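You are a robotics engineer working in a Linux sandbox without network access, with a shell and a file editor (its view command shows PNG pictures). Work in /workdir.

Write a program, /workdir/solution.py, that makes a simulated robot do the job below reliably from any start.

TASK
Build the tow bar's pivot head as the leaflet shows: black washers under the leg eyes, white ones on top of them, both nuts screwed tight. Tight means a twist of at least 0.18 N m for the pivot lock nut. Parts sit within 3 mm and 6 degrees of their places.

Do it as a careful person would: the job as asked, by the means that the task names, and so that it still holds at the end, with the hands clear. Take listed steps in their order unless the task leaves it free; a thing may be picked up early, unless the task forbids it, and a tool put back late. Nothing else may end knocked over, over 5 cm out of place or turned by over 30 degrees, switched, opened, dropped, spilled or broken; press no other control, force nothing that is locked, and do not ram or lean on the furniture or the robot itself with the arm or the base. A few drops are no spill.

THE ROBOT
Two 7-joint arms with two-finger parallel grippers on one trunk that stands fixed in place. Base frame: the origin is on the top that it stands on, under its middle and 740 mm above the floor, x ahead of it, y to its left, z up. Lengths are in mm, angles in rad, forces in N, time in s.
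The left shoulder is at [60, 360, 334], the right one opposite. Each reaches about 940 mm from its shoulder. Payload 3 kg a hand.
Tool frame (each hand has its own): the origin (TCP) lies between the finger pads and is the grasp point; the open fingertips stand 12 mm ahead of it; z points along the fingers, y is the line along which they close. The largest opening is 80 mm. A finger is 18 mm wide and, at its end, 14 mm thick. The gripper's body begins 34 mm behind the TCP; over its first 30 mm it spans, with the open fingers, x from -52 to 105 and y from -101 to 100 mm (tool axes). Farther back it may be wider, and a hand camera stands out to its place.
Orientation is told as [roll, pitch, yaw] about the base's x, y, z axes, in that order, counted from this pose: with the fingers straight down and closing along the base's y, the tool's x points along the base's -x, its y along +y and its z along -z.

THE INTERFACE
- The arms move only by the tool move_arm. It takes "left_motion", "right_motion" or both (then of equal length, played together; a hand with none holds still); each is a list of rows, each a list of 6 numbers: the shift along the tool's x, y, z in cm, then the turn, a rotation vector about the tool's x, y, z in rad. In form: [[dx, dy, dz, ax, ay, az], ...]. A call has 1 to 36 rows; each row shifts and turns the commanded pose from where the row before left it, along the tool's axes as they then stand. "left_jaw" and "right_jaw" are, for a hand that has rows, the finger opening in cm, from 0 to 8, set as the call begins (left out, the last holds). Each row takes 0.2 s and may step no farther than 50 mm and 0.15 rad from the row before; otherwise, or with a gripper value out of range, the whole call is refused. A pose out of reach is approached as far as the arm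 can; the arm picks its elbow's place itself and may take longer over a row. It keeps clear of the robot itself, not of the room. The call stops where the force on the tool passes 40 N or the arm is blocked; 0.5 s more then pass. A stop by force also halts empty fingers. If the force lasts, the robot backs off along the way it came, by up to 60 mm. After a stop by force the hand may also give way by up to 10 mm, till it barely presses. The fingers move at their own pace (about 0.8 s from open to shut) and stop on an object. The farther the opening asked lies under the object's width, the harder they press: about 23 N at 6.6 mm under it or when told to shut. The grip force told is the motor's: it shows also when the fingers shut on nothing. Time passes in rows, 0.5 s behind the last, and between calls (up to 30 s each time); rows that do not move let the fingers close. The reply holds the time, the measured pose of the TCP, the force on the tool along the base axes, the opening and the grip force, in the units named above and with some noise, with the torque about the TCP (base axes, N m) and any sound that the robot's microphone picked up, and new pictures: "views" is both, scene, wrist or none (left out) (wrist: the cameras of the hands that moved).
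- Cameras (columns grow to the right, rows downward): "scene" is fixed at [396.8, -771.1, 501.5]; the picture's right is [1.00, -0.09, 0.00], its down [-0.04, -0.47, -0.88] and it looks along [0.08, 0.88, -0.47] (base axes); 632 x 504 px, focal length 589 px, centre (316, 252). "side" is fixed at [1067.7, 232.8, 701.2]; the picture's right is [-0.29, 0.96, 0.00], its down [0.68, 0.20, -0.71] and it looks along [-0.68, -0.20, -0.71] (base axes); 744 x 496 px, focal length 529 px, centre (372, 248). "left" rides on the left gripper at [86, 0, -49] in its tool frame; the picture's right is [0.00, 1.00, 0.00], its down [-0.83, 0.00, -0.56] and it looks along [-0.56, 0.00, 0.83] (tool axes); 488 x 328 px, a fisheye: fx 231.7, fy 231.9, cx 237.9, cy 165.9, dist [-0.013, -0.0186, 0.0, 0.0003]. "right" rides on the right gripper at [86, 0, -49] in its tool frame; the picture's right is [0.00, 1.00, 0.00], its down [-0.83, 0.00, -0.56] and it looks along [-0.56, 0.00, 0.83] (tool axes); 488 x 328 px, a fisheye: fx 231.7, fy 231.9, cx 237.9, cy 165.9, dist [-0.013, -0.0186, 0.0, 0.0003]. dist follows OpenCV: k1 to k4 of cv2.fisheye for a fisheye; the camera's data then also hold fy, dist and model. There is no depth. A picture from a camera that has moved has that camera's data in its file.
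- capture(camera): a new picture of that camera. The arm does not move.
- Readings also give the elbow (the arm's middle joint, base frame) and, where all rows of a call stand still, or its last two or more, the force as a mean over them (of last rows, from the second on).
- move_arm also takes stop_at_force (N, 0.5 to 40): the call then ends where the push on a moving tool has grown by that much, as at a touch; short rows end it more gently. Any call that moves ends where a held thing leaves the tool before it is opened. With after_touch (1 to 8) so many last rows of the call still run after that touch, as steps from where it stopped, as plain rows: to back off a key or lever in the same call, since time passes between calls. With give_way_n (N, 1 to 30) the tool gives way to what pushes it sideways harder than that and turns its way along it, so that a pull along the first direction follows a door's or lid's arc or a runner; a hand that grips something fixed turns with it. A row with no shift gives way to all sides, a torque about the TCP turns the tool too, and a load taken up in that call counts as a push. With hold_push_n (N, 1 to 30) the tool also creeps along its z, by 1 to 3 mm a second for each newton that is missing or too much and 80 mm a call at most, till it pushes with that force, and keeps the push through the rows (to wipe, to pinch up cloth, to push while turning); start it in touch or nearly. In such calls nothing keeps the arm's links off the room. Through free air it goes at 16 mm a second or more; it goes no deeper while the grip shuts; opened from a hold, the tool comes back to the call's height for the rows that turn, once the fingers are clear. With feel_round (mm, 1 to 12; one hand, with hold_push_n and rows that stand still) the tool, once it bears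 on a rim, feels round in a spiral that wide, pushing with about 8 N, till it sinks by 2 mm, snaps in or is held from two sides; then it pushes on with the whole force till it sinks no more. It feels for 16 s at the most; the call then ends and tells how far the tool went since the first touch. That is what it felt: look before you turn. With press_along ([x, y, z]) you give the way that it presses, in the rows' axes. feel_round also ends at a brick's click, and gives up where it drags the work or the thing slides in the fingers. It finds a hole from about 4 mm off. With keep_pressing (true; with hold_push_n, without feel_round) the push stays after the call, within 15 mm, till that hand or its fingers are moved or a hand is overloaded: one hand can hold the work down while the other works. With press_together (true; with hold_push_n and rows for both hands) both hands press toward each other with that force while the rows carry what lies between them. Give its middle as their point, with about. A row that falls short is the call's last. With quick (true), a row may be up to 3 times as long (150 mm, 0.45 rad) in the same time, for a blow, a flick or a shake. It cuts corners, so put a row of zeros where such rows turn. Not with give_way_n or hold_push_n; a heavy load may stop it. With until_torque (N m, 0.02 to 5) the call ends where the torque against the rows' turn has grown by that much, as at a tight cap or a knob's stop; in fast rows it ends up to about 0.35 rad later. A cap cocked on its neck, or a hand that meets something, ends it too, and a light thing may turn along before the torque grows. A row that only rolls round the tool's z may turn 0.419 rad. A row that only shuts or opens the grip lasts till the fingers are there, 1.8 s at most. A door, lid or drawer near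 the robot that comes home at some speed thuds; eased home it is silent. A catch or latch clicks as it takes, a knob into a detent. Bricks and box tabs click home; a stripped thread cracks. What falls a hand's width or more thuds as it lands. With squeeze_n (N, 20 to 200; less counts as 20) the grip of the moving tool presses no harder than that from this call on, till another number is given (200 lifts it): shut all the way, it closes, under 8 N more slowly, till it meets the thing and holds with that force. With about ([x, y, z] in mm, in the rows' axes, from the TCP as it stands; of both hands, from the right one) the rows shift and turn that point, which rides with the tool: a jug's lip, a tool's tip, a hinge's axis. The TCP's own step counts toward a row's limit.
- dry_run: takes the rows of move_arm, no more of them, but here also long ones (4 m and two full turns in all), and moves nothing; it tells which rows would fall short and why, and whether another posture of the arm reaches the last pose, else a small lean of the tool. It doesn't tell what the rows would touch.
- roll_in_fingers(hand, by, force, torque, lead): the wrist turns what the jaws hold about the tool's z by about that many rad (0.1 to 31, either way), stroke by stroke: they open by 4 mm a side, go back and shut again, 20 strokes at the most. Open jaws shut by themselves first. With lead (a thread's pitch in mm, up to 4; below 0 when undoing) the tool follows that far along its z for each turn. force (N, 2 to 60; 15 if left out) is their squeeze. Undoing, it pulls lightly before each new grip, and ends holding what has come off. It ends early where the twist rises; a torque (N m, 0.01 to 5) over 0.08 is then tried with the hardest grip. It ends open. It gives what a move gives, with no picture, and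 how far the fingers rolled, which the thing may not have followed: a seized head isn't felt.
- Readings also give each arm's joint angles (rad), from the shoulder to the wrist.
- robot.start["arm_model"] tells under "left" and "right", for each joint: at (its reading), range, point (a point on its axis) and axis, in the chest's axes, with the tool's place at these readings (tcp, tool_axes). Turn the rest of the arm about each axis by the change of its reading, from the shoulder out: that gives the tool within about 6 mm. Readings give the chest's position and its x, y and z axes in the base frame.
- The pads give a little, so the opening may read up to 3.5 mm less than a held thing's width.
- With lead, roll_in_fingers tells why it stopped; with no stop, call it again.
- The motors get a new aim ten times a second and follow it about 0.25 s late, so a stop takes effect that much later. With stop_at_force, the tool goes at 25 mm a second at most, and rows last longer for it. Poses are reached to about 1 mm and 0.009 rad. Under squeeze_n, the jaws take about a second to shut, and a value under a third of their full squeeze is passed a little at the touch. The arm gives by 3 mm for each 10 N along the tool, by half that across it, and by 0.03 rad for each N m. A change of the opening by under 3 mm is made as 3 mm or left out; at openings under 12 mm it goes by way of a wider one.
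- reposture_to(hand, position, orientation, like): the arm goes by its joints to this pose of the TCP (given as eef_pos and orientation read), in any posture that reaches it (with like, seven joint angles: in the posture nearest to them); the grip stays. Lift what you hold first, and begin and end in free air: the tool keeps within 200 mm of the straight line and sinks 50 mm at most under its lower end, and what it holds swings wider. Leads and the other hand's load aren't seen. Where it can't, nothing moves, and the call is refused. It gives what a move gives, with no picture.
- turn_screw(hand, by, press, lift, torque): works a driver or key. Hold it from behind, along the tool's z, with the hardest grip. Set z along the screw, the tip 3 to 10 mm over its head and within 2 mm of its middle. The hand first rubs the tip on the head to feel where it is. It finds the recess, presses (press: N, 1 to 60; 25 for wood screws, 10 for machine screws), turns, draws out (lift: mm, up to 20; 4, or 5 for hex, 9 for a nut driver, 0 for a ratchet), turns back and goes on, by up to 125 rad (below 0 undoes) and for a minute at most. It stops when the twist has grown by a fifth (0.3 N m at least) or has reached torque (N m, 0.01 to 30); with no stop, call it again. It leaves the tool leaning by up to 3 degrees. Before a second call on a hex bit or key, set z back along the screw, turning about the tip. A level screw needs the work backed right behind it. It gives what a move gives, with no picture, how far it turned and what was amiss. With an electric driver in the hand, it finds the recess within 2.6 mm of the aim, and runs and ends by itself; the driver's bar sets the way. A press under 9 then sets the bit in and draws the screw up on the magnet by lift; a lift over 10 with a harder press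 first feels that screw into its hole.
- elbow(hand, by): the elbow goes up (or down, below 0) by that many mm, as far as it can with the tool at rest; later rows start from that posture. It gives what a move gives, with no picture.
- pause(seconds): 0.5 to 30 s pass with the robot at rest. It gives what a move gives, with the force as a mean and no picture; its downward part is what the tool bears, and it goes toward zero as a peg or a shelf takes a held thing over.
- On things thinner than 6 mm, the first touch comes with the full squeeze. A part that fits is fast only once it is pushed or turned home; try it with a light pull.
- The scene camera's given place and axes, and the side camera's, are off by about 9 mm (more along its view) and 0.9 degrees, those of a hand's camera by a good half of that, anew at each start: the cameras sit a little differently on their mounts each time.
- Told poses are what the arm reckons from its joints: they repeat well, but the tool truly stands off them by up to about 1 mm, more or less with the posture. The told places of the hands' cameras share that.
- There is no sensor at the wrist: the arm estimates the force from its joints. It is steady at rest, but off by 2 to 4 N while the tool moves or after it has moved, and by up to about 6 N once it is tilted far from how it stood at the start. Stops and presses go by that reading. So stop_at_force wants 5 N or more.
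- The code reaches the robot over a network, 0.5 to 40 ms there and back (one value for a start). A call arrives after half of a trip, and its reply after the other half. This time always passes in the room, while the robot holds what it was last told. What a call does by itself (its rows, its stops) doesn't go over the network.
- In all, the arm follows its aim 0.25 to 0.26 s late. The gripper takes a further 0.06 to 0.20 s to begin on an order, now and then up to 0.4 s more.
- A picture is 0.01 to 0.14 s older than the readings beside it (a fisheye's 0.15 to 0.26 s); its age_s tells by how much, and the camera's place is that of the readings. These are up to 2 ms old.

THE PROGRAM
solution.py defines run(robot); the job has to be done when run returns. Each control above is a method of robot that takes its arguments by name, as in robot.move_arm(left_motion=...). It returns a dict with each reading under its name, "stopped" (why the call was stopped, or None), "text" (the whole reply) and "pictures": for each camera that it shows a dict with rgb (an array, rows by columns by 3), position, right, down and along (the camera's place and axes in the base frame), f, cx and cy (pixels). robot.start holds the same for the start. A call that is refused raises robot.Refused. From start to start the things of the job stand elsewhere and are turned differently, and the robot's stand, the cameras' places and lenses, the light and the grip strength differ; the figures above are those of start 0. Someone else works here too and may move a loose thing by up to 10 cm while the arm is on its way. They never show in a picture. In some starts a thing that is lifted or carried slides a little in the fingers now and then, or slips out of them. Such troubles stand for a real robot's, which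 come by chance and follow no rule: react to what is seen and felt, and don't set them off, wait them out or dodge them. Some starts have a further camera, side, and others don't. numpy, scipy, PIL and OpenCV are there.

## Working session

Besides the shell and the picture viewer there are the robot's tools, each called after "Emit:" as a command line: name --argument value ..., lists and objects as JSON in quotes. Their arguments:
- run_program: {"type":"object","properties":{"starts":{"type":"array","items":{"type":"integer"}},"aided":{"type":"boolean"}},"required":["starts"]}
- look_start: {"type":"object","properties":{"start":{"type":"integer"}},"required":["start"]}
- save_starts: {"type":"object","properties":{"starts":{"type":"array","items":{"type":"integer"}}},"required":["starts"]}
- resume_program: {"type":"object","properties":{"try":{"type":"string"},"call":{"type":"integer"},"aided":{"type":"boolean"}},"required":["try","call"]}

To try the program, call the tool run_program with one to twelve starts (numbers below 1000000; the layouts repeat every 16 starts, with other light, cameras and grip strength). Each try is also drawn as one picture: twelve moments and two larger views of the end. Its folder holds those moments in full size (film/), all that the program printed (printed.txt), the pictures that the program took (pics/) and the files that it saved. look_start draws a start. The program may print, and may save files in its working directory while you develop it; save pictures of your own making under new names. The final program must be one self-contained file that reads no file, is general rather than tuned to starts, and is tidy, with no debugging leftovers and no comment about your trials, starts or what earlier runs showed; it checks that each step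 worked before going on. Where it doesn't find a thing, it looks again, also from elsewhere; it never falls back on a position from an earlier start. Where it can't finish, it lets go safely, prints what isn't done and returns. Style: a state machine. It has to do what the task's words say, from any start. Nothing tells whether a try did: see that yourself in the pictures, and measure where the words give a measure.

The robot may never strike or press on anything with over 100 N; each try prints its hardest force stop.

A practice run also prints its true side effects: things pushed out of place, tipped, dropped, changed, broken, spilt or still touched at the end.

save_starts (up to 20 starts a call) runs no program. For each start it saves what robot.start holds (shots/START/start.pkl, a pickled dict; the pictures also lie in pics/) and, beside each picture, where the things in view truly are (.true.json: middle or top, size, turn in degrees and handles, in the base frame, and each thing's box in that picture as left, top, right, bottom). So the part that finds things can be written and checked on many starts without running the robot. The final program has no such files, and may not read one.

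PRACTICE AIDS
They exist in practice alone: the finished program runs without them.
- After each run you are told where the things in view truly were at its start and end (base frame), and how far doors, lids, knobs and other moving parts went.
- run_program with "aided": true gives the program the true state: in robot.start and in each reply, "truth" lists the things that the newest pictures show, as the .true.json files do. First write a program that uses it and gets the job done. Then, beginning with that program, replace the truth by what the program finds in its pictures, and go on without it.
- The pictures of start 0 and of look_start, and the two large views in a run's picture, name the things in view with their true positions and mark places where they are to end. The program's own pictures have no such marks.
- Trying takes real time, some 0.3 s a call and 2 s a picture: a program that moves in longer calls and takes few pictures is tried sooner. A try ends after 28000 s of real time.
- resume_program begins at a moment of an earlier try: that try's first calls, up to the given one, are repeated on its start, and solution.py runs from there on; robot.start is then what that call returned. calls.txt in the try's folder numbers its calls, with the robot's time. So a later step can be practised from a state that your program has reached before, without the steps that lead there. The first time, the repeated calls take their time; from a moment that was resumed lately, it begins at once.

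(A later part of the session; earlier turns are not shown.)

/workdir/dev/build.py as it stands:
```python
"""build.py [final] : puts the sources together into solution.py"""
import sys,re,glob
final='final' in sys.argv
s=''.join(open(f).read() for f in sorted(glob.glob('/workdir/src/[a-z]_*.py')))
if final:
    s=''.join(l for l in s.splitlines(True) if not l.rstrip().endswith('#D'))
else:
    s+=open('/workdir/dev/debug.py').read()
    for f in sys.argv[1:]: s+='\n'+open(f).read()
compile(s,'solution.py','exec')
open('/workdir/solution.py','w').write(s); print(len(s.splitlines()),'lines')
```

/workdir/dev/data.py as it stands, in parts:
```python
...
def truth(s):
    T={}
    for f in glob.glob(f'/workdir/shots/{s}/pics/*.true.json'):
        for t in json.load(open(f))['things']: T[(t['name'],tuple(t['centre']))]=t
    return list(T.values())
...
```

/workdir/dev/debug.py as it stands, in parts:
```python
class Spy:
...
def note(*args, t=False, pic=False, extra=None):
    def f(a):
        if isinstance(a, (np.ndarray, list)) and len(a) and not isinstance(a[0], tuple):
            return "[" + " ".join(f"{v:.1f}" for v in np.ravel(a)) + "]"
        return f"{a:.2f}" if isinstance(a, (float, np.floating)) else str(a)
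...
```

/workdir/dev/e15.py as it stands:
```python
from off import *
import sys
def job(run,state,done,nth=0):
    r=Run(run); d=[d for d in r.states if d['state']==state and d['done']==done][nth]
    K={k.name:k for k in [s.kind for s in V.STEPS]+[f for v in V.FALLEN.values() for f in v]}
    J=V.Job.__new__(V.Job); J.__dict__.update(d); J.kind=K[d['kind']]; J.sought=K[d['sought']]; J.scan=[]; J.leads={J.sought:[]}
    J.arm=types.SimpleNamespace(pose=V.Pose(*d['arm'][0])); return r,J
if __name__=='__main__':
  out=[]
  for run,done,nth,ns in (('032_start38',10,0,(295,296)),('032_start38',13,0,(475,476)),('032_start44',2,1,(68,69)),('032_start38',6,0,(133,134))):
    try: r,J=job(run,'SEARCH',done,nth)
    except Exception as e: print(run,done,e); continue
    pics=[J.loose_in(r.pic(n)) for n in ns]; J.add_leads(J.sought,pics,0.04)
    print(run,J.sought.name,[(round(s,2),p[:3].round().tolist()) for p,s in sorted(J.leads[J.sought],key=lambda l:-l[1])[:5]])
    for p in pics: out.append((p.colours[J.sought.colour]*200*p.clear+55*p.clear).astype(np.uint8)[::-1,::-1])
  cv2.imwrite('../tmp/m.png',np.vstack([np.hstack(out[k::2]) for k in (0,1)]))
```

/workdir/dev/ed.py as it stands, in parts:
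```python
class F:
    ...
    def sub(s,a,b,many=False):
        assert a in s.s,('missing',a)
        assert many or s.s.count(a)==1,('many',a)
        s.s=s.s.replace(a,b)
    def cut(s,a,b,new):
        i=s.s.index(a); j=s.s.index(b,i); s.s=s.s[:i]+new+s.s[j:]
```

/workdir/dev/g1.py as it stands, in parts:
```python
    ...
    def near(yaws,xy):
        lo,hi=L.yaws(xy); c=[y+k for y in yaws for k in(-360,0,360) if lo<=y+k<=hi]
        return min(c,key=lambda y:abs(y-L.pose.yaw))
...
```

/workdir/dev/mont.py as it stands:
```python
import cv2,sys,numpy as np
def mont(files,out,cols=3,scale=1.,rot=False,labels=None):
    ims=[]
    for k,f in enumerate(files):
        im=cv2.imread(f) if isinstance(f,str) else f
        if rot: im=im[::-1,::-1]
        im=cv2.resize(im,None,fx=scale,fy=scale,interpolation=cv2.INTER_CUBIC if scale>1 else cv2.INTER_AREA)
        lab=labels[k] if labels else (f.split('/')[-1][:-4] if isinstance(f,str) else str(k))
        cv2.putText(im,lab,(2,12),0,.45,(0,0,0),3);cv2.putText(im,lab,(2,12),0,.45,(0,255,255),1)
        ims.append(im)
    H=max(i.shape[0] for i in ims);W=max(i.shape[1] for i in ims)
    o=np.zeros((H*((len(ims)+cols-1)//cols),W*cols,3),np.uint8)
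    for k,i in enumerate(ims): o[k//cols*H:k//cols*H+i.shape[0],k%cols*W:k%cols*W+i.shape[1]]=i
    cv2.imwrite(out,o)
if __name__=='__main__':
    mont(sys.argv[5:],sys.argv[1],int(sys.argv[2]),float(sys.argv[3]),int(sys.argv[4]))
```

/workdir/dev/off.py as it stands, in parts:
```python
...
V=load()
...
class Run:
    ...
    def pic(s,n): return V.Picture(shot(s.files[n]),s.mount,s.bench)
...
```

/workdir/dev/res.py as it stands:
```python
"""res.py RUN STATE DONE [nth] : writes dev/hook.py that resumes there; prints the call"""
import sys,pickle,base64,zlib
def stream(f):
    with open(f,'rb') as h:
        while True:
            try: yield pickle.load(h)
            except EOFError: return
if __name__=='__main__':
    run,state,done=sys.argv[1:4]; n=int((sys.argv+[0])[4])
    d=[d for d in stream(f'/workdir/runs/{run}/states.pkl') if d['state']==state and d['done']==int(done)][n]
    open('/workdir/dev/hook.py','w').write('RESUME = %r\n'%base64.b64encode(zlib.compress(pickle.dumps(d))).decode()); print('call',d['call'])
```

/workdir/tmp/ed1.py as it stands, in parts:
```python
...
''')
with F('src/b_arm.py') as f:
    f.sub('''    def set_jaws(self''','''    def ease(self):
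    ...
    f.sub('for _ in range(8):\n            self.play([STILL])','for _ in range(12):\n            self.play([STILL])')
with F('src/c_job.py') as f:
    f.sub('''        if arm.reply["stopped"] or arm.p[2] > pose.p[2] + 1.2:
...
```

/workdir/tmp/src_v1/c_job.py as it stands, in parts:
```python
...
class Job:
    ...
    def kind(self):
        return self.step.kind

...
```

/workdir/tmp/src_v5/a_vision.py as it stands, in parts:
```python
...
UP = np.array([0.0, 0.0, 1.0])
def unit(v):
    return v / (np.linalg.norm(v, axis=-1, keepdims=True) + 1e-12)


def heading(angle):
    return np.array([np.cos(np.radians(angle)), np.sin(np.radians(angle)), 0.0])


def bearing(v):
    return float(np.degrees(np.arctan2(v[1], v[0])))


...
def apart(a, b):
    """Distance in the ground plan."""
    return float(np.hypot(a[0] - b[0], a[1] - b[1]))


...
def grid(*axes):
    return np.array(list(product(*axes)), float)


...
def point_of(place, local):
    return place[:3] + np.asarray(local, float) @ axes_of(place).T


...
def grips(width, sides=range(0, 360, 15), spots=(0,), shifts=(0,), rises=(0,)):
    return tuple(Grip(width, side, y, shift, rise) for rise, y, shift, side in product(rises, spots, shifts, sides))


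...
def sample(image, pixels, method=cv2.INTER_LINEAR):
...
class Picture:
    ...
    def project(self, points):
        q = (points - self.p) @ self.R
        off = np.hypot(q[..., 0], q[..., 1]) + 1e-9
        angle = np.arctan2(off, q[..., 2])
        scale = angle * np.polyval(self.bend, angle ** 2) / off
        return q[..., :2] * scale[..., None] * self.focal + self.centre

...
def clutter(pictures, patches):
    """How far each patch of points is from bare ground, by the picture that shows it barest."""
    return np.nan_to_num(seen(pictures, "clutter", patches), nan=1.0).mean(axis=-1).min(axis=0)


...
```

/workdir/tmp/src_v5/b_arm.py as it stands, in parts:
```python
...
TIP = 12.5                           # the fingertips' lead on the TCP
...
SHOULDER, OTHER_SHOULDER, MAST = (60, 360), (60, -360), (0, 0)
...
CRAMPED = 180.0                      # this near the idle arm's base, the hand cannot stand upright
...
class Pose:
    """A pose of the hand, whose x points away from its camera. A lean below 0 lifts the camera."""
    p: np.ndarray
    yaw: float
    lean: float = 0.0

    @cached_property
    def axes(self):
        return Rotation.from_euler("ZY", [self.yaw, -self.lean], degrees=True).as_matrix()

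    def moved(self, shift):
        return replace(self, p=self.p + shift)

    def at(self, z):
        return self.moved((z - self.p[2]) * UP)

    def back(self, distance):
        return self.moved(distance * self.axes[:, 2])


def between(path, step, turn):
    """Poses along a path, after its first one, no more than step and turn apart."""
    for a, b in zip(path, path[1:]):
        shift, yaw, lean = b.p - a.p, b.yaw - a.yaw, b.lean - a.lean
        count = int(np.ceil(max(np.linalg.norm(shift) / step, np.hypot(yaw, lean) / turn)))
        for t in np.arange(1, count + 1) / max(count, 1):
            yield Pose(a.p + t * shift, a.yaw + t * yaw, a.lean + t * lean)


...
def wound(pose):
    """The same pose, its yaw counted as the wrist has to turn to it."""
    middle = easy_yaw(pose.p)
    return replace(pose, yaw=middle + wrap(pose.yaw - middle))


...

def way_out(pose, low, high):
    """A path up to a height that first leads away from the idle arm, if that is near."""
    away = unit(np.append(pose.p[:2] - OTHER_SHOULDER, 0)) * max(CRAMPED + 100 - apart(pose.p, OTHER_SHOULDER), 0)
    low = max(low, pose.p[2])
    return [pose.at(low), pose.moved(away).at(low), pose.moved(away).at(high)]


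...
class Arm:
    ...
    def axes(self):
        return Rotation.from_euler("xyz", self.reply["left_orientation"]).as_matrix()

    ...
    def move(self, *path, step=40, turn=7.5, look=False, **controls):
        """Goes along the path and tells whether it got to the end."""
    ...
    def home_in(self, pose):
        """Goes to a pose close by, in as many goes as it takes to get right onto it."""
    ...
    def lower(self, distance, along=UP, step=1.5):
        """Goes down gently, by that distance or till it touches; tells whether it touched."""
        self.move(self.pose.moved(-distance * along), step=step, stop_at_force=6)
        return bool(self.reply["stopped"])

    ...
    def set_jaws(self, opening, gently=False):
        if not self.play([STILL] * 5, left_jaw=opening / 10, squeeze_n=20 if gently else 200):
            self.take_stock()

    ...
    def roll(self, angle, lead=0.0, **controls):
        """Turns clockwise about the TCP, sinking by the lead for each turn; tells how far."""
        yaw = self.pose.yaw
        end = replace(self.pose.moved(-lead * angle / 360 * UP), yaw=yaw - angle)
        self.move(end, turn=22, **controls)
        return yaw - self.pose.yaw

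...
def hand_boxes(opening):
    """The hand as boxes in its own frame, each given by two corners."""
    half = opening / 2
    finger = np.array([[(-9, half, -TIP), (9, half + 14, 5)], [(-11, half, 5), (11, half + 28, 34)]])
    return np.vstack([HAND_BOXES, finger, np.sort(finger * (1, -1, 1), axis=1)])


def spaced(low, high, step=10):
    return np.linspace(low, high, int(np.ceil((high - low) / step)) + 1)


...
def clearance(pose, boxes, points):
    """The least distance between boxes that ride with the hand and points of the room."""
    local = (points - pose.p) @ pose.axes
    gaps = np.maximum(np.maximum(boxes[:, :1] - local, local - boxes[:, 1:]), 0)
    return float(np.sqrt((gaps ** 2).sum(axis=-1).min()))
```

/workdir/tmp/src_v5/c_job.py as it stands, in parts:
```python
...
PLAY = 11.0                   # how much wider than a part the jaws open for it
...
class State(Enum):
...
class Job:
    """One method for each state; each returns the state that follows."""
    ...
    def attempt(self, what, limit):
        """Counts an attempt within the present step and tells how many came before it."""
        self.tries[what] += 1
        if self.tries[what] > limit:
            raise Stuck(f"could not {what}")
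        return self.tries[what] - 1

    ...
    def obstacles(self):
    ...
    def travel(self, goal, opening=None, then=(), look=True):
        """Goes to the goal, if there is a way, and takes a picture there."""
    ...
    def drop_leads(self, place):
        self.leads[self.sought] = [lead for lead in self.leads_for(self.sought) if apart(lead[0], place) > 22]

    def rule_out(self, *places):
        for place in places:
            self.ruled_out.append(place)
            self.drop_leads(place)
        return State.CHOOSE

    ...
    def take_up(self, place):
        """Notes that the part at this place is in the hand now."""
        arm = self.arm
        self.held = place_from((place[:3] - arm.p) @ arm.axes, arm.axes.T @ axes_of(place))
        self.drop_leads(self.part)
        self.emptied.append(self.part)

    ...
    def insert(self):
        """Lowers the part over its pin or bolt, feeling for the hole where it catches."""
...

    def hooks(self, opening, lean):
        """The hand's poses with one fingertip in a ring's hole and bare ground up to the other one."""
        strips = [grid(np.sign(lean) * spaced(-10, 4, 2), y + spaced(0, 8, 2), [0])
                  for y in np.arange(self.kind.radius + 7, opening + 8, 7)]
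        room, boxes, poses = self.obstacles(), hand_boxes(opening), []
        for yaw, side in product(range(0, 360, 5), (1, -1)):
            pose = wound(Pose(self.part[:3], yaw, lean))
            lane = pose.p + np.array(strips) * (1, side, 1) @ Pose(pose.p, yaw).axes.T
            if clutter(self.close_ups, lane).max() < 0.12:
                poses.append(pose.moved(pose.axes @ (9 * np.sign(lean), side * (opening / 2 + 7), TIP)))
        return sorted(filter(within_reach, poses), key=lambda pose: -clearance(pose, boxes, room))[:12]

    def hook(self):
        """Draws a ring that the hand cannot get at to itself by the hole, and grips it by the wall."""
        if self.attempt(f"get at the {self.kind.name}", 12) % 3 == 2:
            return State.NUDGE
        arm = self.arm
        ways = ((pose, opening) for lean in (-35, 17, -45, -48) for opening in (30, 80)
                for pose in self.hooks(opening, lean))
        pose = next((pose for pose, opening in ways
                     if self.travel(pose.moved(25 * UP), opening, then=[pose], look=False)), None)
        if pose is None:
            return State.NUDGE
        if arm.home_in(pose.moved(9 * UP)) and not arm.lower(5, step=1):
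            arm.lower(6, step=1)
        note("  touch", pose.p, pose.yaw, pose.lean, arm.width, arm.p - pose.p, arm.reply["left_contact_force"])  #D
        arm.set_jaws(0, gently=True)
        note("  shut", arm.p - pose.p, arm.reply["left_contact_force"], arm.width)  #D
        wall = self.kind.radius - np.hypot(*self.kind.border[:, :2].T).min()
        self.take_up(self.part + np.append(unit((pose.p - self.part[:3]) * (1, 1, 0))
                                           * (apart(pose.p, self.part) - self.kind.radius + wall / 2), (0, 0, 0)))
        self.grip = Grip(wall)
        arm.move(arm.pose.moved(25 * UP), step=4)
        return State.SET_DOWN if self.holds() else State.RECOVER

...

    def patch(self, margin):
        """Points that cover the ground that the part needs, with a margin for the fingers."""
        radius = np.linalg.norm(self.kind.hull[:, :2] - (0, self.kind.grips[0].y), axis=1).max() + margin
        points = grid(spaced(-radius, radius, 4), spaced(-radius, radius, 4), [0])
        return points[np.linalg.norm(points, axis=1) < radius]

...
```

View /workdir/tmp/m.png

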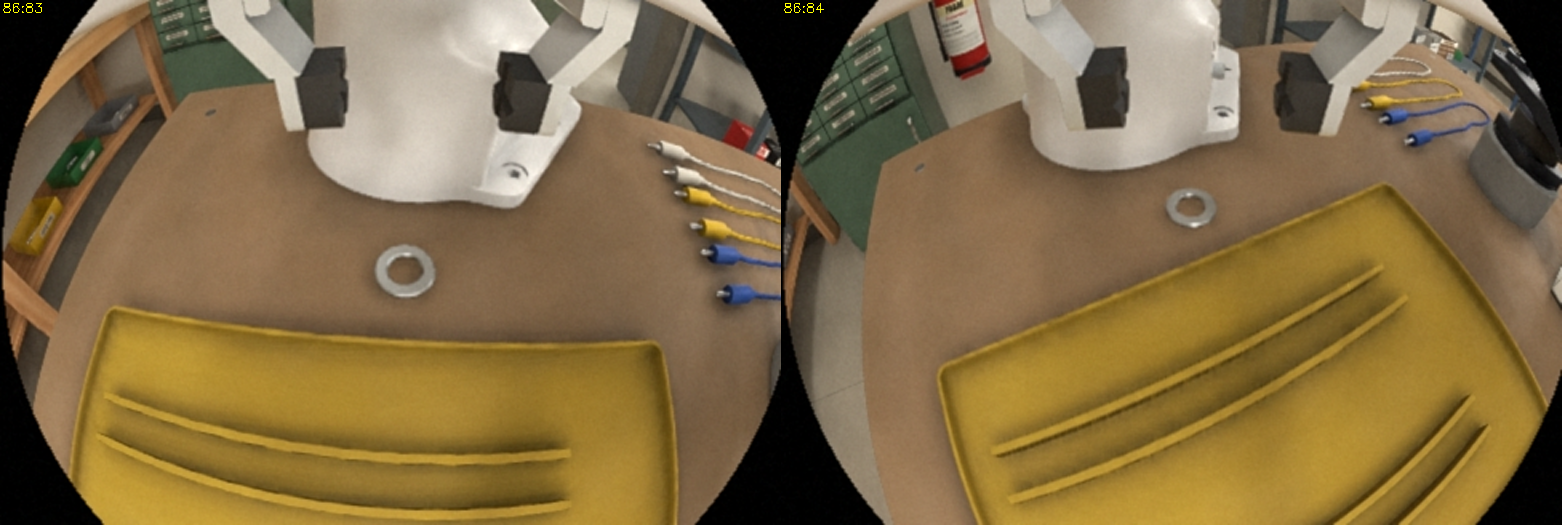

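```bash
cd /workdir && grep -A3 "^HOOK" runs/03[0-9]_*/log.txt runs/04*/log.txt | grep "touch\|shut" | cut -c1-190; cat runs/043_start86/printed.txt | cut -c1-220
```

```text
runs/032_start38/log.txt-  touch [380.6 -128.4 23.0] -135.00 -35 30.00 [-0.3 0.1 -0.9] [1.2 0.5 3.3]
runs/032_start38/log.txt-  shut [-1.0 -1.2 0.3] [-1.9 -0.7 7.2] 0.00
runs/032_start38/log.txt-  touch [389.0 -132.3 22.5] -135.00 -35 30.00 [-0.3 -0.9 -0.1] [-0.9 0.1 5.7]
runs/032_start38/log.txt-  shut [-0.8 -1.0 -0.8] [-1.4 0.6 3.5] 0.00
runs/032_start38/log.txt-  touch [403.4 -133.7 22.4] -130.00 -35 30.00 [0.3 -0.1 1.6] [-0.5 1.6 0.9]
runs/032_start38/log.txt-  shut [0.2 -0.1 1.5] [-0.4 1.6 0.2] 0.00
runs/032_start38/log.txt-  touch [371.0 -117.9 22.4] -105.00 -35 30.00 [0.0 -1.0 -0.2] [-1.1 -0.8 3.7]
runs/032_start38/log.txt-  shut [-0.2 -1.7 0.2] [-1.1 -0.4 7.1] 0.00
runs/032_start38/log.txt-  touch [402.4 -131.5 20.8] -135.00 -35 30.00 [-0.1 -1.5 3.5] [0.0 -0.4 2.9]
runs/032_start38/log.txt-  shut [-0.0 0.0 3.7] [-0.2 -0.8 1.9] 0.00
runs/032_start38/log.txt-  touch [406.0 -135.5 22.7] -135.00 -35 30.00 [-0.2 0.3 1.6] [0.2 -0.5 3.2]
runs/032_start38/log.txt-  shut [-0.3 0.4 1.4] [0.3 -0.6 2.5] 0.00
runs/032_start40/log.txt-  touch [312.7 -119.0 30.0] -170.00 -35 29.80 [0.3 0.5 -1.5] [-1.3 2.7 3.8]
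runs/032_start40/log.txt-  shut [0.4 0.6 -1.5] [-1.3 2.6 3.8] 0.00
runs/032_start40/log.txt-  touch [311.7 -118.4 28.8] -165.00 -35 30.00 [-0.3 0.1 -1.5] [-0.1 1.9 3.7]
runs/032_start40/log.txt-  shut [-0.3 -0.0 -1.6] [-0.4 1.7 3.4] 0.00
runs/032_start44/log.txt-  touch [387.0 -178.6 27.0] -165.00 -35 30.30 [-0.3 -0.5 0.5] [-0.6 2.2 3.3]
runs/032_start44/log.txt-  shut [-0.7 -0.2 0.1] [0.3 1.5 2.6] 9.00
runs/035_start44/log.txt-  touch [207.0 -397.1 15.2] 25.00 -45 30.30 [0.1 0.2 -0.0] [-0.4 0.4 4.9]
runs/035_start44/log.txt-  shut [0.8 -0.6 0.3] [1.9 -2.0 5.1] 5.10
runs/038_start53/log.txt-  touch [210.8 -253.9 28.4] -10.00 -35 29.50 [-0.6 0.3 -1.9] [-0.1 2.2 2.0]
runs/038_start53/log.txt-  shut [-1.1 -1.1 -1.2] [-1.7 0.8 4.9] 10.00
runs/038_start53/log.txt-  touch [208.9 -248.3 28.4] -10.00 -35 29.80 [0.2 -0.6 -0.7] [1.3 1.2 5.3]
runs/038_start53/log.txt-  shut [-1.0 -1.0 -1.1] [-1.4 -2.1 4.8] 9.20
runs/038_start58/log.txt-  touch [269.4 -360.9 28.4] 45.00 -35 29.90 [-0.2 0.4 -1.3] [0.3 -1.7 2.0]
runs/038_start58/log.txt-  shut [0.2 0.2 -1.0] [-0.1 -1.0 3.6] 8.80
runs/038_start58/log.txt-  touch [213.3 -264.5 28.4] -15.00 -35 30.80 [0.6 -0.5 -2.3] [-1.8 -1.9 0.6]
runs/038_start58/log.txt-  shut [-0.0 -1.8 -1.2] [-3.9 -3.9 2.4] 9.20
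runs/038_start58/log.txt-  touch [234.0 -360.5 19.4] 45.00 -35 29.90 [-0.6 -0.6 -0.4] [0.3 -1.2 4.1]
runs/038_start58/log.txt-  shut [-0.2 -0.6 -0.4] [0.2 -4.7 4.0] 5.00
runs/038_start60/log.txt-  touch [207.6 -395.3 15.4] 35.00 -35 29.80 [0.5 0.1 -0.4] [-1.3 -0.9 1.5]
runs/038_start60/log.txt-  shut [0.7 0.3 -0.3] [-0.5 -1.5 1.1] 4.90
runs/038_start70/log.txt-  touch [121.1 -234.1 15.2] 30.00 -45 79.70 [-0.1 -0.2 -0.2] [-3.3 0.0 4.3]
runs/040_start77/log.txt-  touch [244.2 -369.1 14.6] -190.00 17 30.20 [-0.1 -1.4 0.9] [-0.1 -0.8 1.7]
runs/040_start77/log.txt-  shut [0.3 -1.3 1.2] [-0.5 -2.1 2.6] 5.00
runs/040_start77/log.txt-  touch [269.2 -395.1 15.4] 35.00 -35 79.90 [-0.4 -0.3 -0.4] [-0.9 -0.6 5.1]
runs/040_start77/log.txt-  shut [0.3 -0.9 -0.4] [-0.5 -0.5 6.2] 5.60
80 -48 1 -15:12 -10:8 -5:4 0:4 5:0 10:4 15:4 20:4 25:8 30:12 35:18 40:24 45:24
80 -48 -1 50:24 55:24 60:18 65:18 70:12 75:8 80:8 85:4 90:4 95:4 100:4 105:24
80 -42 1 -15:18 -10:12 -5:8 0:4 5:4 10:4 15:4 20:4 25:4 30:8 35:18 40:18 45:24
80 -42 -1 45:24 50:24 55:24 60:18 65:12 70:12 75:8 80:4 85:4 90:4 95:4 100:8 105:18
80 -35 1 -15:24 -10:18 -5:18 0:12 5:4 10:4 15:4 20:4 25:8 30:18 35:24
80 -35 -1 55:24 60:18 65:12 70:8 75:4 80:4 85:4 90:8 95:12 100:18 105:24
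80 17 1 -130:24 -120:18 -110:12 -100:18
80 17 -1 -170:18 -160:12 -150:12 -140:24
80 10 1 -120:24 -110:18 -100:24
80 10 -1 -160:18 -150:18
1 -48 0 -5:24 0:24 5:24 10:24 15:24 20:24 25:24 30:24
1 -42 0 -5:24 0:24 5:24 10:24
1 -35 0 
1 17 0 
1 10 0 
```

```bash
cd /workdir/dev && cat off.py && cat > e20.py <<'E'
from off import *
import re
part=np.array([141.0,-276.1,0]); out=V.unit(np.append(part[:2]-V.OTHER_SHOULDER,0))
for l in open('../runs/043_start86/printed.txt'):
    w=l.split()
    if len(w)<4 or ':' not in w[3]: continue
    opening,lean,side=int(w[0]),int(w[1]),int(w[2]); row=[]
    for e in w[3:]:
        yaw,off=map(int,e.split(':'))
        pose=V.Pose(part+off*out,yaw,lean); pose=pose.moved(pose.axes@(9*np.sign(lean),side*(opening/2+7),V.TIP))
        row.append(f"{yaw}:{off}={V.clearance(pose,V.hand_boxes(opening),V.ROBOT_POINTS):.0f}")
    print(opening,lean,side,' '.join(row))
E
python3 e20.py
```

```text
"""offline access to a run's pictures"""
import sys,glob,json,pickle,types,numpy as np,cv2
sys.path.insert(0,'/workdir/dev')
from data import truth, overlay
from res import stream
from mont import mont
def load():
    src=''.join(open(f).read() for f in sorted(glob.glob('/workdir/src/[a-z]_*.py')))
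    src=''.join(l for l in src.splitlines(True) if not l.rstrip().endswith('#D'))
    V=types.ModuleType('V'); sys.modules['V']=V; exec(compile(src,'V','exec'),V.__dict__); return V
V=load()
def files(run): return sorted(glob.glob(f'/workdir/runs/{run}/pics/*_left.png'),key=lambda f:int(f.split('/')[-1].split('_')[0]))
def shot(f):
    d=json.load(open(f[:-3]+'json')); d['rgb']=cv2.imread(f)[...,::-1].copy(); return d
def states(run): return list(stream(f'/workdir/runs/{run}/states.pkl'))
class Run:
    def __init__(s,run):
        s.run=run; s.files=files(run); s.states=states(run); s.first=[d for d in s.states if d['state']=='CHOOSE'][0]
        s.mount,s.bench,s.yoke=s.first['mount'],s.first['bench'],s.first['yoke']; s.layout=int(run.split('start')[1])%16
    def pic(s,n): return V.Picture(shot(s.files[n]),s.mount,s.bench)
    def true(s,word): return [t for t in truth(s.layout) if word in t['name']]
80 -48 1 -15:12=33 -10:8=34 -5:4=34 0:4=39 5:0=40 10:4=48 15:4=49 20:4=45 25:8=45 30:12=44 35:18=46 40:24=48 45:24=45
80 -48 -1 50:24=47 55:24=50 60:18=48 65:18=52 70:12=51 75:8=51 80:8=54 85:4=45 90:4=41 95:4=36 100:4=32 105:24=25
80 -42 1 -15:18=34 -10:12=32 -5:8=33 0:4=33 5:4=37 10:4=42 15:4=43 20:4=38 25:4=34 30:8=32 35:18=37 40:18=33 45:24=34
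80 -42 -1 45:24=33 50:24=37 55:24=41 60:18=40 65:12=39 70:12=43 75:8=45 80:4=44 85:4=39 90:4=35 95:4=30 100:8=30 105:18=35
80 -35 1 -15:24=35 -10:18=32 -5:18=35 0:12=33 5:4=30 10:4=35 15:4=37 20:4=31 25:8=28 30:18=31 35:24=30
80 -35 -1 55:24=29 60:18=28 65:12=29 70:8=32 75:4=35 80:4=36 85:4=32 90:8=31 95:12=31 100:18=33 105:24=36
80 17 1 -130:24=45 -120:18=45 -110:12=34 -100:18=31
80 17 -1 -170:18=29 -160:12=33 -150:12=40 -140:24=46
80 10 1 -120:24=34 -110:18=28 -100:24=31
80 10 -1 -160:18=28 -150:18=28
1 -48 0 -5:24=39 0:24=40 5:24=38 10:24=36 15:24=36 20:24=36 25:24=36 30:24=37
1 -42 0 -5:24=32 0:24=34 5:24=31 10:24=29
```

```bash
cd /workdir/dev && cat > e21.py <<'E'
from off import *
from e15 import job
r,J=job('042_start86','HOOK',11)
print([ (t['name'],t.get('middle'),t.get('size'),t.get('turn')) for t in truth(6) if 'tray' in t['name'] or 'flat' in t['name']][:4]); print(truth(6)[0])
pics=[r.pic(83),r.pic(84)]
part=J.part[:3]; out=V.unit(np.append(part[:2]-V.OTHER_SHOULDER,0)); print(part,out)
for opening in (80,60):
  strips=[V.grid(-V.spaced(-10,4,2),y+V.spaced(0,8,2),[0]) for y in np.arange(22,opening+8,7)]
  for side,yaws in ((1,range(0,50,5)),(-1,range(45,95,5))):
    for off in (0,4,8,12):
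        print(opening,side,off,' '.join(f"{yaw}:{V.clutter(pics,part+off*out+np.array(strips)*(1,side,1)@V.Pose(part,yaw).axes.T).max():.2f}" for yaw in yaws))
im=[]
for p in pics:
    g=part+V.grid(np.arange(-130,131,0.5),np.arange(-130,131,0.5),[0]); px=p.project(g).reshape(521,521,2)
    im.append(V.sample(p.rgb,px)[::-1,::-1,::-1].astype(np.uint8).copy())
cv2.imwrite('../tmp/m.png',np.hstack(im))
E
python3 e21.py
```

```text
[]
{'name': 'tow bar yoke', 'centre': [374.0, 8.0, 37.0], 'size': [156.0, 197.0, 73.0], 'yaw': 48.0, 'tilt': 0, 'foot_top_z': [0.0, 73.0], 'box': [-3, -58, 103, 83]}
[ 141.1431839  -276.00379895    0.        ] [0.69478683 0.71921573 0.        ]
80 1 0 0:0.37 5:0.36 10:0.38 15:0.35 20:0.35 25:0.26 30:0.01 35:0.00 40:0.00 45:0.00
80 1 4 0:0.34 5:0.37 10:0.34 15:0.37 20:0.34 25:0.34 30:0.22 35:0.00 40:0.00 45:0.00
80 1 8 0:0.34 5:0.37 10:0.34 15:0.33 20:0.35 25:0.34 30:0.25 35:0.03 40:0.00 45:0.00
80 1 12 0:0.36 5:0.35 10:0.35 15:0.33 20:0.34 25:0.34 30:0.33 35:0.24 40:0.00 45:0.00
80 -1 0 45:0.00 50:0.00 55:0.00 60:0.01 65:0.30 70:0.33 75:0.35 80:0.35 85:0.35 90:0.38
80 -1 4 45:0.00 50:0.00 55:0.00 60:0.20 65:0.32 70:0.34 75:0.34 80:0.32 85:0.34 90:0.37
80 -1 8 45:0.00 50:0.00 55:0.02 60:0.28 65:0.33 70:0.33 75:0.33 80:0.32 85:0.37 90:0.36
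80 -1 12 45:0.00 50:0.00 55:0.23 60:0.31 65:0.32 70:0.32 75:0.32 80:0.34 85:0.39 90:0.37
60 1 0 0:0.37 5:0.36 10:0.38 15:0.35 20:0.29 25:0.03 30:0.00 35:0.00 40:0.00 45:0.00
60 1 4 0:0.34 5:0.37 10:0.34 15:0.37 20:0.34 25:0.25 30:0.01 35:0.00 40:0.00 45:0.00
60 1 8 0:0.34 5:0.37 10:0.34 15:0.33 20:0.35 25:0.33 30:0.17 35:0.00 40:0.00 45:0.00
60 1 12 0:0.36 5:0.35 10:0.35 15:0.33 20:0.34 25:0.34 30:0.33 35:0.06 40:0.00 45:0.00
60 -1 0 45:0.00 50:0.00 55:0.00 60:0.00 65:0.01 70:0.27 75:0.35 80:0.35 85:0.35 90:0.38
60 -1 4 45:0.00 50:0.00 55:0.00 60:0.00 65:0.20 70:0.34 75:0.34 80:0.32 85:0.34 90:0.37
60 -1 8 45:0.00 50:0.00 55:0.00 60:0.13 65:0.33 70:0.33 75:0.33 80:0.32 85:0.37 90:0.36
60 -1 12 45:0.00 50:0.00 55:0.03 60:0.31 65:0.32 70:0.32 75:0.32 80:0.34 85:0.39 90:0.37Traceback (most recent call last):
  File "/workdir/dev/e21.py", line 14, in <module>
    g=part+V.grid(np.arange(-130,131,0.5),np.arange(-130,131,0.5),[0]); px=p.project(g).reshape(521,521,2)
                                                                           ~~~~~~~~~~~~~~~~~~~~^^^^^^^^^^^
ValueError: cannot reshape array of size 544968 into shape (521,521,2)
```

View /workdir/tmp/m.png

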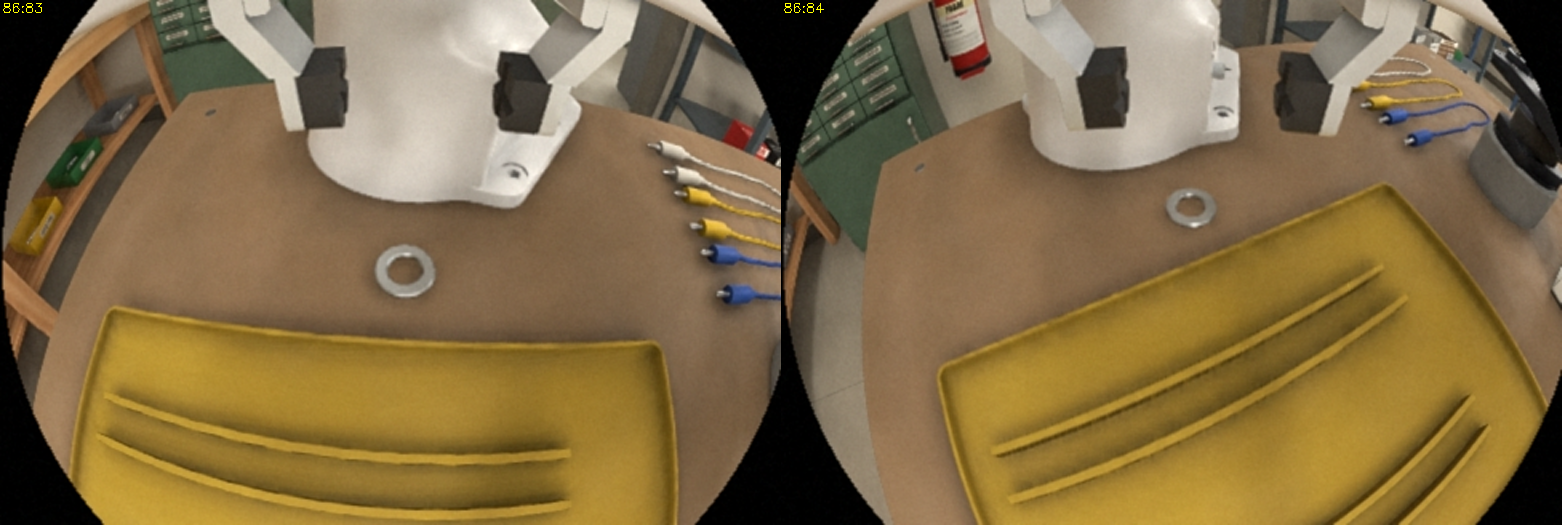

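```bash
cd /workdir && cat > tmp/p1.py <<'E'
import sys; sys.path.insert(0,'dev')
from ed import F
with F('src/b_arm.py') as f:
    f.sub('''    lean: float = 0.0

    @cached_property
    def axes(self):
        return Rotation.from_euler("ZY", [self.yaw, -self.lean], degrees=True).as_matrix()
''','''    lean: float = 0.0
    roll: float = 0.0

    @cached_property
    def axes(self):
        return Rotation.from_euler("ZXY", [self.yaw, self.roll, -self.lean], degrees=True).as_matrix()
''')
    f.sub('''        return self.moved(distance * self.axes[:, 2])

''','''        return self.moved(distance * self.axes[:, 2])

    def on_fingertip(self, opening, side):
        """The pose that has the lower edge of one fingertip where this one has its TCP."""
        return self.moved(self.axes @ (9 * np.sign(self.lean), side * (opening / 2 + 7), TIP))

''')
    f.sub('''        shift, yaw, lean = b.p - a.p, b.yaw - a.yaw, b.lean - a.lean
        count = int(np.ceil(max(np.linalg.norm(shift) / step, np.hypot(yaw, lean) / turn)))
        for t in np.arange(1, count + 1) / max(count, 1):
            yield Pose(a.p + t * shift, a.yaw + t * yaw, a.lean + t * lean)
''','''        first, last = (np.array([end.yaw, end.lean, end.roll]) for end in (a, b))
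        count = int(np.ceil(max(np.linalg.norm(b.p - a.p) / step, np.linalg.norm(last - first) / turn)))
        for t in np.arange(1, count + 1) / max(count, 1):
            yield Pose(a.p + t * (b.p - a.p), *(first + t * (last - first)))
''')
    f.sub('''def way_out(pose, low, high):
    """A path up to a height that first leads away from the idle arm, if that is near."""
    away = unit(np.append(pose.p[:2] - OTHER_SHOULDER, 0)) * max(CRAMPED + 100 - apart(pose.p, OTHER_SHOULDER), 0)
''','''def from_idle_arm(point):
    return heading(bearing(point[:2] - OTHER_SHOULDER))


def way_out(pose, low, high):
    """A path up to a height that first leads away from the idle arm, if that is near."""
    away = from_idle_arm(pose.p) * max(CRAMPED + 100 - apart(pose.p, OTHER_SHOULDER), 0)
''')
with F('src/c_job.py') as f:
    f.sub('''poses.append(pose.moved(pose.axes @ (9 * np.sign(lean), side * (opening / 2 + 7), TIP)))''','''poses.append(pose.on_fingertip(opening, side))''')
    f.cut('''        arm = self.arm
        ways = ((pose, opening) for lean in (-35, 17''','''        if pose is None:
            return State.NUDGE''','''        arm = self.arm
        pose = self.come_over(lambda opening: [[pose] for lean in (-35, 17, -45) for pose in self.hooks(opening, lean)],
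                              (30, 80), 25)
''')
    f.sub('''    def hook(self):
''','''    def come_over(self, paths, openings, height):
        """Brings the hand over the start of the first path that it can follow; tells that pose."""
        for opening in openings:
            self.arm.set_jaws(opening)
            for path in paths(opening):
                if self.travel(path[0].moved(height * UP), then=path, look=False):
                    return path
        return None

    def hook(self):
''')
E
python3 tmp/p1.py; cat dev/ed.py; sed -n '/def hook(self)/,/def slides/p' src/c_job.py
```

```text
class F:
    def __init__(s,p): s.p='/workdir/'+p; s.s=open(s.p).read()
    def __enter__(s): return s
    def __exit__(s,t,*a):
        if t is None: open(s.p,'w').write(s.s)
    def sub(s,a,b,many=False):
        assert a in s.s,('missing',a)
        assert many or s.s.count(a)==1,('many',a)
        s.s=s.s.replace(a,b)
    def cut(s,a,b,new):
        i=s.s.index(a); j=s.s.index(b,i); s.s=s.s[:i]+new+s.s[j:]
    def hook(self):
        """Draws a ring that the hand cannot get at to itself by the hole, and grips it by the wall."""
        if self.attempt(f"get at the {self.kind.name}", 12) % 3 == 2:
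            return State.NUDGE
        arm = self.arm
        pose = self.come_over(lambda opening: [[pose] for lean in (-35, 17, -45) for pose in self.hooks(opening, lean)],
                              (30, 80), 25)
        if pose is None:
            return State.NUDGE
        if arm.home_in(pose.moved(9 * UP)) and not arm.lower(5, step=1):
            arm.lower(6, step=1)
        note("  touch", pose.p, pose.yaw, pose.lean, arm.width, arm.p - pose.p, arm.reply["left_contact_force"])  #D
        arm.set_jaws(0, gently=True)
        note("  shut", arm.p - pose.p, arm.reply["left_contact_force"], arm.width)  #D
        wall = self.kind.radius - np.hypot(*self.kind.border[:, :2].T).min()
        self.take_up(self.part + np.append(unit((pose.p - self.part[:3]) * (1, 1, 0))
                                           * (apart(pose.p, self.part) - self.kind.radius + wall / 2), (0, 0, 0)))
        self.grip = Grip(wall)
        arm.move(arm.pose.moved(25 * UP), step=4)
        return State.SET_DOWN if self.holds() else State.RECOVER

    def slides(self, top):
```

```bash
cd /workdir && cat > tmp/p2.py <<'E'
import sys; sys.path.insert(0,'dev')
from ed import F
with F('src/c_job.py') as f:
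    f.cut('''    def hooks(self, opening, lean):''','''        if arm.home_in(pose.moved(9 * UP))''','''    def come_over(self, height, choices):
        """Sets the jaws for each choice of paths in turn, and goes over the first that is free."""
        for opening, paths in choices.items():
            self.arm.set_jaws(opening)
            for path in paths:
                if self.travel(path[0].moved(height * UP), then=path, look=False):
                    return path
        return None

    def roomiest(self, poses, opening, count):
        room, boxes = self.obstacles(), hand_boxes(opening)
        return sorted(filter(within_reach, poses), key=lambda pose: -clearance(pose, boxes, room))[:count]

    def bare_beside(self, pose, side, distances):
        """Whether a fingertip would find bare ground at these distances to one side of a pose."""
        prints = [grid(np.sign(pose.lean) * spaced(-10, 4, 2), side * (y + spaced(0, 8, 2)), [0]) for y in distances]
        return clutter(self.close_ups, pose.p + prints @ Pose(pose.p, pose.yaw).axes.T).max() < 0.12

    def hooks(self, opening):
        """Poses with one fingertip in a ring's hole and bare ground up to the other one."""
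        lane = np.arange(self.kind.radius + 7, opening + 8, 7)
        for lean in (-35, 17, -42):
            poses = [wound(Pose(self.part[:3], yaw, lean)) for yaw in range(0, 360, 5)]
            poses = [pose.on_fingertip(opening, side) for pose, side in product(poses, (1, -1))
                     if self.bare_beside(pose, side, lane)]
            yield from ([pose] for pose in self.roomiest(poses, opening, 12))

    def hook(self):
        """Draws a ring that the hand cannot get at to itself by the hole, and grips it by the wall."""
        if self.attempt(f"get at the {self.kind.name}", 12) % 3 == 2:
            return State.NUDGE
        path = self.come_over(25, {30: self.hooks(30), 80: self.hooks(80)})
        if not path:
            return State.NUDGE
        arm, pose = self.arm, path[0]
''')
    f.cut('''    def slides(self, top):''','''    def patch(self, margin):''','''    def slides(self, top):
        """Shifts that would take the part out into the open, the best first."""
        room = self.obstacles()
        room = room[room[:, 2] > self.part[2] + 2, :2]
        ways = np.array([heading(angle) for angle in range(0, 360, 20)])
        tracks = top + np.array([8, 16, 24, 32])[:, None] * ways[:, None]
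        free = np.linalg.norm(tracks[..., None, :2] - room, axis=-1).min(axis=-1).clip(0, 70).mean(axis=1)
        ends = tracks[:, -1:] * (1, 1, 0) + self.patch(24)
        return 32 * ways[np.argsort(20 * clutter(self.close_ups, ends) - free)]

    def with_both_fingers(self, top, slides):
        for lean, slide, yaw in product((0, -30), slides, range(0, 360, 15)):
            pose = wound(Pose(top, self.yoke[3] + yaw, lean)).back(TIP)
            yield [pose.moved(t * slide) for t in (0, 0.5, 1)]

    def with_one_finger(self, top, slides):
        """Paths for the wide open hand, rolled to keep the other finger off a tray's floor."""
        for slide, aside in product(slides, (4, 10)):
            start, poses = top + aside * from_idle_arm(top), []
            for yaw, side in product(range(0, 360, 5), (1, -1)):
                pose = wound(Pose(start, yaw, -38, 4 * side))
                if all(self.bare_beside(pose.moved(t * slide), side, (85, 95)) for t in (0, 0.5, 1, 1.4)):
                    poses.append(pose.on_fingertip(80, side))
            for pose in self.roomiest(poses, 80, 4):
                yield [pose.moved(t * slide) for t in (0, 0.7, 1.4)]

    def nudge(self):
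        """Presses the fingertips on a part that cannot be gripped, and slides it."""
        earlier = self.attempt(f"move the {self.sought.name} into the open", 10)
        arm, top = self.arm, point_of(self.part, (0, self.kind.grips[0].y, self.kind.height))
        headroom = point_of(self.part, self.kind.hull)[:, 2].max() - top[2] + 12
        slides = self.slides(top)
        path = self.come_over(headroom + 8, {
            1: self.with_both_fingers(top, np.roll(slides[:8], -2 * earlier, axis=0)),
            80: self.with_one_finger(top, np.roll(slides[:12], -earlier, axis=0))})
        if not path:
            return self.rule_out(self.part)
        if arm.home_in(path[0].moved(headroom * UP)) and arm.lower(headroom + 7):
            pressed = path[0].at(arm.p[2] - 1.5)
            arm.move(pressed, path[-1].at(pressed.p[2]), step=3, stop_at_force=14)
        note("  nudged", path[0].p, path[0].yaw, path[0].lean, path[-1].p - path[0].p, arm.p - path[0].p, arm.reply["left_contact_force"])  #D
        arm.move(arm.pose.moved(25 * UP), step=8)
        arm.set_jaws(self.kind.width + PLAY)
        self.drop_leads(self.part)
        return State.SEARCH

''')
E
python3 tmp/p2.py; cat dev/t_hook.py; python3 dev/res.py 042_start86 INSPECT 11 0; cat > dev/t2.py <<'E'

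def carry(self): print("GOT IT"); return None
Job.carry = carry
E
python3 dev/build.py dev/hook.py dev/t2.py
```

```text
_choose, _bodies = Job.choose, Job.bodies
def bodies(self, steps): return _bodies(self, steps if steps is LEG_STEPS else [])
def choose(self):
    if self.done == 0:
        self.done = 10
        L = self.leads_for(WASHER); far = min((l for l in L if l[1] > 0.3), key=lambda l: apart(l[0], OTHER_SHOULDER))
        self.leads[WASHER] = [l for l in L if apart(l[0], far[0]) < 30]
    self.leads[WASHER] = [l for l in self.leads_for(WASHER) if l[0][1] < -200 or l[1] > 1]
    if not self.leads[WASHER]: return None
    return _choose(self)
def carry(self): print("GOT IT"); return None
Job.choose, Job.carry, Job.bodies = choose, carry, bodies
call 353
1821 lines
```

```bash
cd /workdir && cat > dev/t2.py <<'E'

GOTO = "SURVEY"
def carry(self): print("GOT IT"); return None
Job.carry = carry
E
python3 dev/build.py dev/hook.py dev/t2.py
```

```text
1822 lines
```

Emit:
resume_program --try "042_start86" --call 353

```text
start 86: the program ran to its end; ended at 874 s after 1055 calls; force stops 0; side effects: pv washer0 is still touched; picture: runs/044_start86/film.png
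truly, at the start (base frame, mm): tow bar yoke middle [374.0, 8.0, 37.0], turned 48.0 degrees; pivot bushing middle [134.0, -148.0, 20.0], turned 45.0 degrees; black thrust washer middle [290.0, -283.0, 15.0], turned 45.0 degrees; leg eye middle [614.0, 110.0, 16.0], turned 45.0 degrees; white thrust washer middle [237.0, -230.0, 15.0], turned 45.0 degrees; pivot bolt washer middle [142.0, -276.0, 2.0], turned 73.0 degrees; pivot bushing middle [219.0, -64.0, 20.0], turned 45.0 degrees; black thrust washer middle [354.0, -219.0, 15.0], turned 45.0 degrees; leg eye middle [668.0, 164.0, 16.0], turned 45.0 degrees; white thrust washer middle [301.0, -166.0, 15.0], turned 45.0 degrees; pivot bolt washer middle [231.0, 68.0, 2.0], turned -83.0 degrees; leg bumper middle [177.0, -106.0, 18.0], turned 45.0 degrees; yoke top plate middle [569.0, 251.0, 17.0], turned 45.0 degrees; pivot lock nut middle [749.0, 176.0, 12.0], turned 45.0 degrees; pivot lock nut middle [696.0, 229.0, 12.0], turned 45.0 degrees; brown bullet plug middle [546.0, 443.0, 7.0], turned -135.0 degrees
truly, at the end (base frame, mm): tow bar yoke middle [374.0, 8.0, 37.0], turned 48.0 degrees; pivot bushing middle [393.0, -70.0, 28.0], turned 180.0 degrees; black thrust washer middle [393.0, -70.0, 14.0], turned 170.0 degrees; leg eye middle [409.0, -100.0, 27.0], turned 30.0 degrees; white thrust washer middle [454.0, -2.0, 41.0], turned -73.0 degrees; pivot bolt washer middle [186.0, -121.0, 21.0], turned -135.0 degrees; pivot bushing middle [454.0, -2.0, 28.0], turned -85.0 degrees; black thrust washer middle [454.0, -2.0, 14.0], turned -72.0 degrees; leg eye middle [485.0, -16.0, 27.0], turned 65.0 degrees; white thrust washer middle [393.0, -71.0, 41.0], turned 169.0 degrees; pivot bolt washer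 middle [454.0, -2.0, 53.0], turned 10.0 degrees; leg bumper middle [424.0, -37.0, 26.0], turned 93.0 degrees; yoke top plate middle [423.0, -36.0, 47.0], turned 48.0 degrees; pivot lock nut middle [749.0, 176.0, 12.0], turned 45.0 degrees; pivot lock nut middle [696.0, 229.0, 12.0], turned 45.0 degrees; pivot washer tray middle [271.0, -176.0, 7.0], turned 46.0 degrees
GOT IT
```

```bash
cd /workdir; cut -c1-200 runs/044_start86/log.txt | head -80
```

```text
SURVEY 11 t=0 #0
CHOOSE 11 t=592 #20
bolt washer [(0.76, 141, -276), (0.53, 142, -275), (0.5, 141, -276)]
INSPECT 11 t=592 #20
  lt washer [141.5 -275.7 0.2 0.0] 1.82 leaning [141.5 -275.7 0.3 0.0 0.0 0.6] 1.80 pic12
GRASP 11 t=602 #38
HOOK 11 t=602 #136
NUDGE 11 t=621 #449
  nudged [133.2 -225.4 21.6] 20.00 -38 [34.3 28.8 0.0] [33.1 28.1 0.7] [-4.8 -6.1 7.1]
SEARCH 11 t=663 #531
  looked about pic14
CHOOSE 11 t=671 #536
bolt washer [(0.72, 158, -264), (0.62, 156, -263), (0.25, 764, 169)]
INSPECT 11 t=671 #536
  lt washer [158.2 -263.0 0.9 0.0] 1.78 leaning [158.2 -263.0 0.8 0.0 0.5 -0.7] 1.79 pic16
GRASP 11 t=678 #567
  above [160.2 -263.6 12.2] 0.00 -45 moved [0.5 0.1 0.0 0.0 0.0 0.0] 0.30 pic17
CHOOSE 11 t=694 #691
bolt washer [(1.0, 158, -264), (0.25, 764, 169), (0.23, 708, 226)]
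INSPECT 11 t=694 #691
  lt washer [157.5 -263.6 -0.1 0.0] 1.85 leaning [157.5 -263.6 -0.1 0.0 -0.3 -0.4] 1.85 pic19
GRASP 11 t=707 #711
  above [159.8 -262.9 12.2] 15.00 -45 moved [-0.3 -0.2 0.0 0.0 0.0 0.0] 0.25 pic20
CHOOSE 11 t=724 #839
bolt washer [(1.0, 157, -264), (0.25, 764, 169), (0.23, 708, 226)]
INSPECT 11 t=724 #839
  lt washer [157.9 -263.4 0.3 0.0] 1.91 leaning [157.9 -263.4 0.2 0.0 -0.0 0.2] 1.90 pic22
GRASP 11 t=739 #857
  key left hand out of reach, approached as far as the arm can row 5 (row 5: the arm would meet the robot's body; short by 12.0 mm and 0.0 rad)
  !! 981 left hand out of reach, approached as far as the arm can: row 5 (row 5: the arm would meet the robot's body; short by 12.0 mm and 0.0 rad) [157.3 -261.2 59.1] [295.0 174.0 463.1]
SHORT [-0.5 -0.2 11.9] 0.02 {'left_jaw': 4.1}
  above [158.4 -261.1 12.2] -285.00 -45 moved [0.1 0.3 0.0 0.0 0.0 0.0] 0.35 pic24
  down [-0.3 -0.2 3.0] True [0.8 -2.9 1.7]
  gripped 28.80 18.30 [9.3 -0.4 -12.2 -75.0 0.0 -45.1]
SET_DOWN 11 t=769 #992
  spot [186.5 -120.5 0.0] 0 0
  set down [186.5 -120.5 0.0] [187.9 -118.0 24.2] -300.00 -45.09 True
CHOOSE 11 t=783 #999
bolt washer [(1.1, 187, -120), (0.25, 764, 169), (0.23, 708, 226)]
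INSPECT 11 t=783 #999
  lt washer [186.2 -120.8 7.0 0.0] 1.12 leaning [185.7 -121.2 8.0 0.0 -19.2 -5.2] 1.93 pic27
GRASP 11 t=798 #1004
  above [184.2 -115.4 16.5] -74.80 0 moved [-0.2 -0.8 0.0 0.0 0.0 0.0] 0.78 pic28
  down [0.4 0.4 0.2] False [0.6 -1.9 1.8]
  gripped 28.60 17.80 [6.3 -0.4 -8.8 75.1 0.3 -19.6]
SET_DOWN 11 t=814 #1014
  spot [186.5 -120.5 0.0] 0 0
  set down [186.5 -120.5 0.0] [183.8 -120.5 22.1] -14.80 -19.58 True
CHOOSE 11 t=826 #1021
bolt washer [(1.1, 187, -121), (0.25, 764, 169), (0.23, 708, 226)]
INSPECT 11 t=826 #1021
  lt washer [183.9 -125.4 10.1 0.0] 1.39 leaning [184.0 -125.6 9.5 0.0 -18.9 -5.2] 1.93 pic31
GRASP 11 t=829 #1025
  above [182.4 -119.8 18.0] -74.56 0 moved [-0.0 0.4 0.0 0.0 0.0 0.0] 0.73 pic32
  down [0.7 0.3 0.4] False [0.7 -2.7 1.6]
  gripped 28.30 17.50 [6.1 -0.7 -8.8 74.7 0.2 -19.4]
SET_DOWN 11 t=843 #1034
  spot [186.5 -120.5 0.0] 0 0
  set down [186.5 -120.5 0.0] [184.4 -122.4 25.4] 30.44 -19.43 True
CHOOSE 11 t=855 #1041
bolt washer [(1.1, 187, -121), (0.25, 764, 169), (0.23, 708, 226)]
INSPECT 11 t=855 #1041
  lt washer [186.2 -120.5 3.9 0.0] 1.82 leaning [186.3 -120.5 3.7 0.0 0.4 -1.0] 1.81 pic35
GRASP 11 t=860 #1045
  above [186.1 -120.5 13.5] -45.00 0 moved [-0.1 -0.0 0.0 0.0 0.0 0.0] 0.95 pic36
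  down [-0.3 0.3 2.7] True [1.2 0.4 1.9]
  gripped 29.00 17.20 [0.2 -0.2 -12.3 45.1 0.1 0.1]
CARRY 11 t=874 #1055
```

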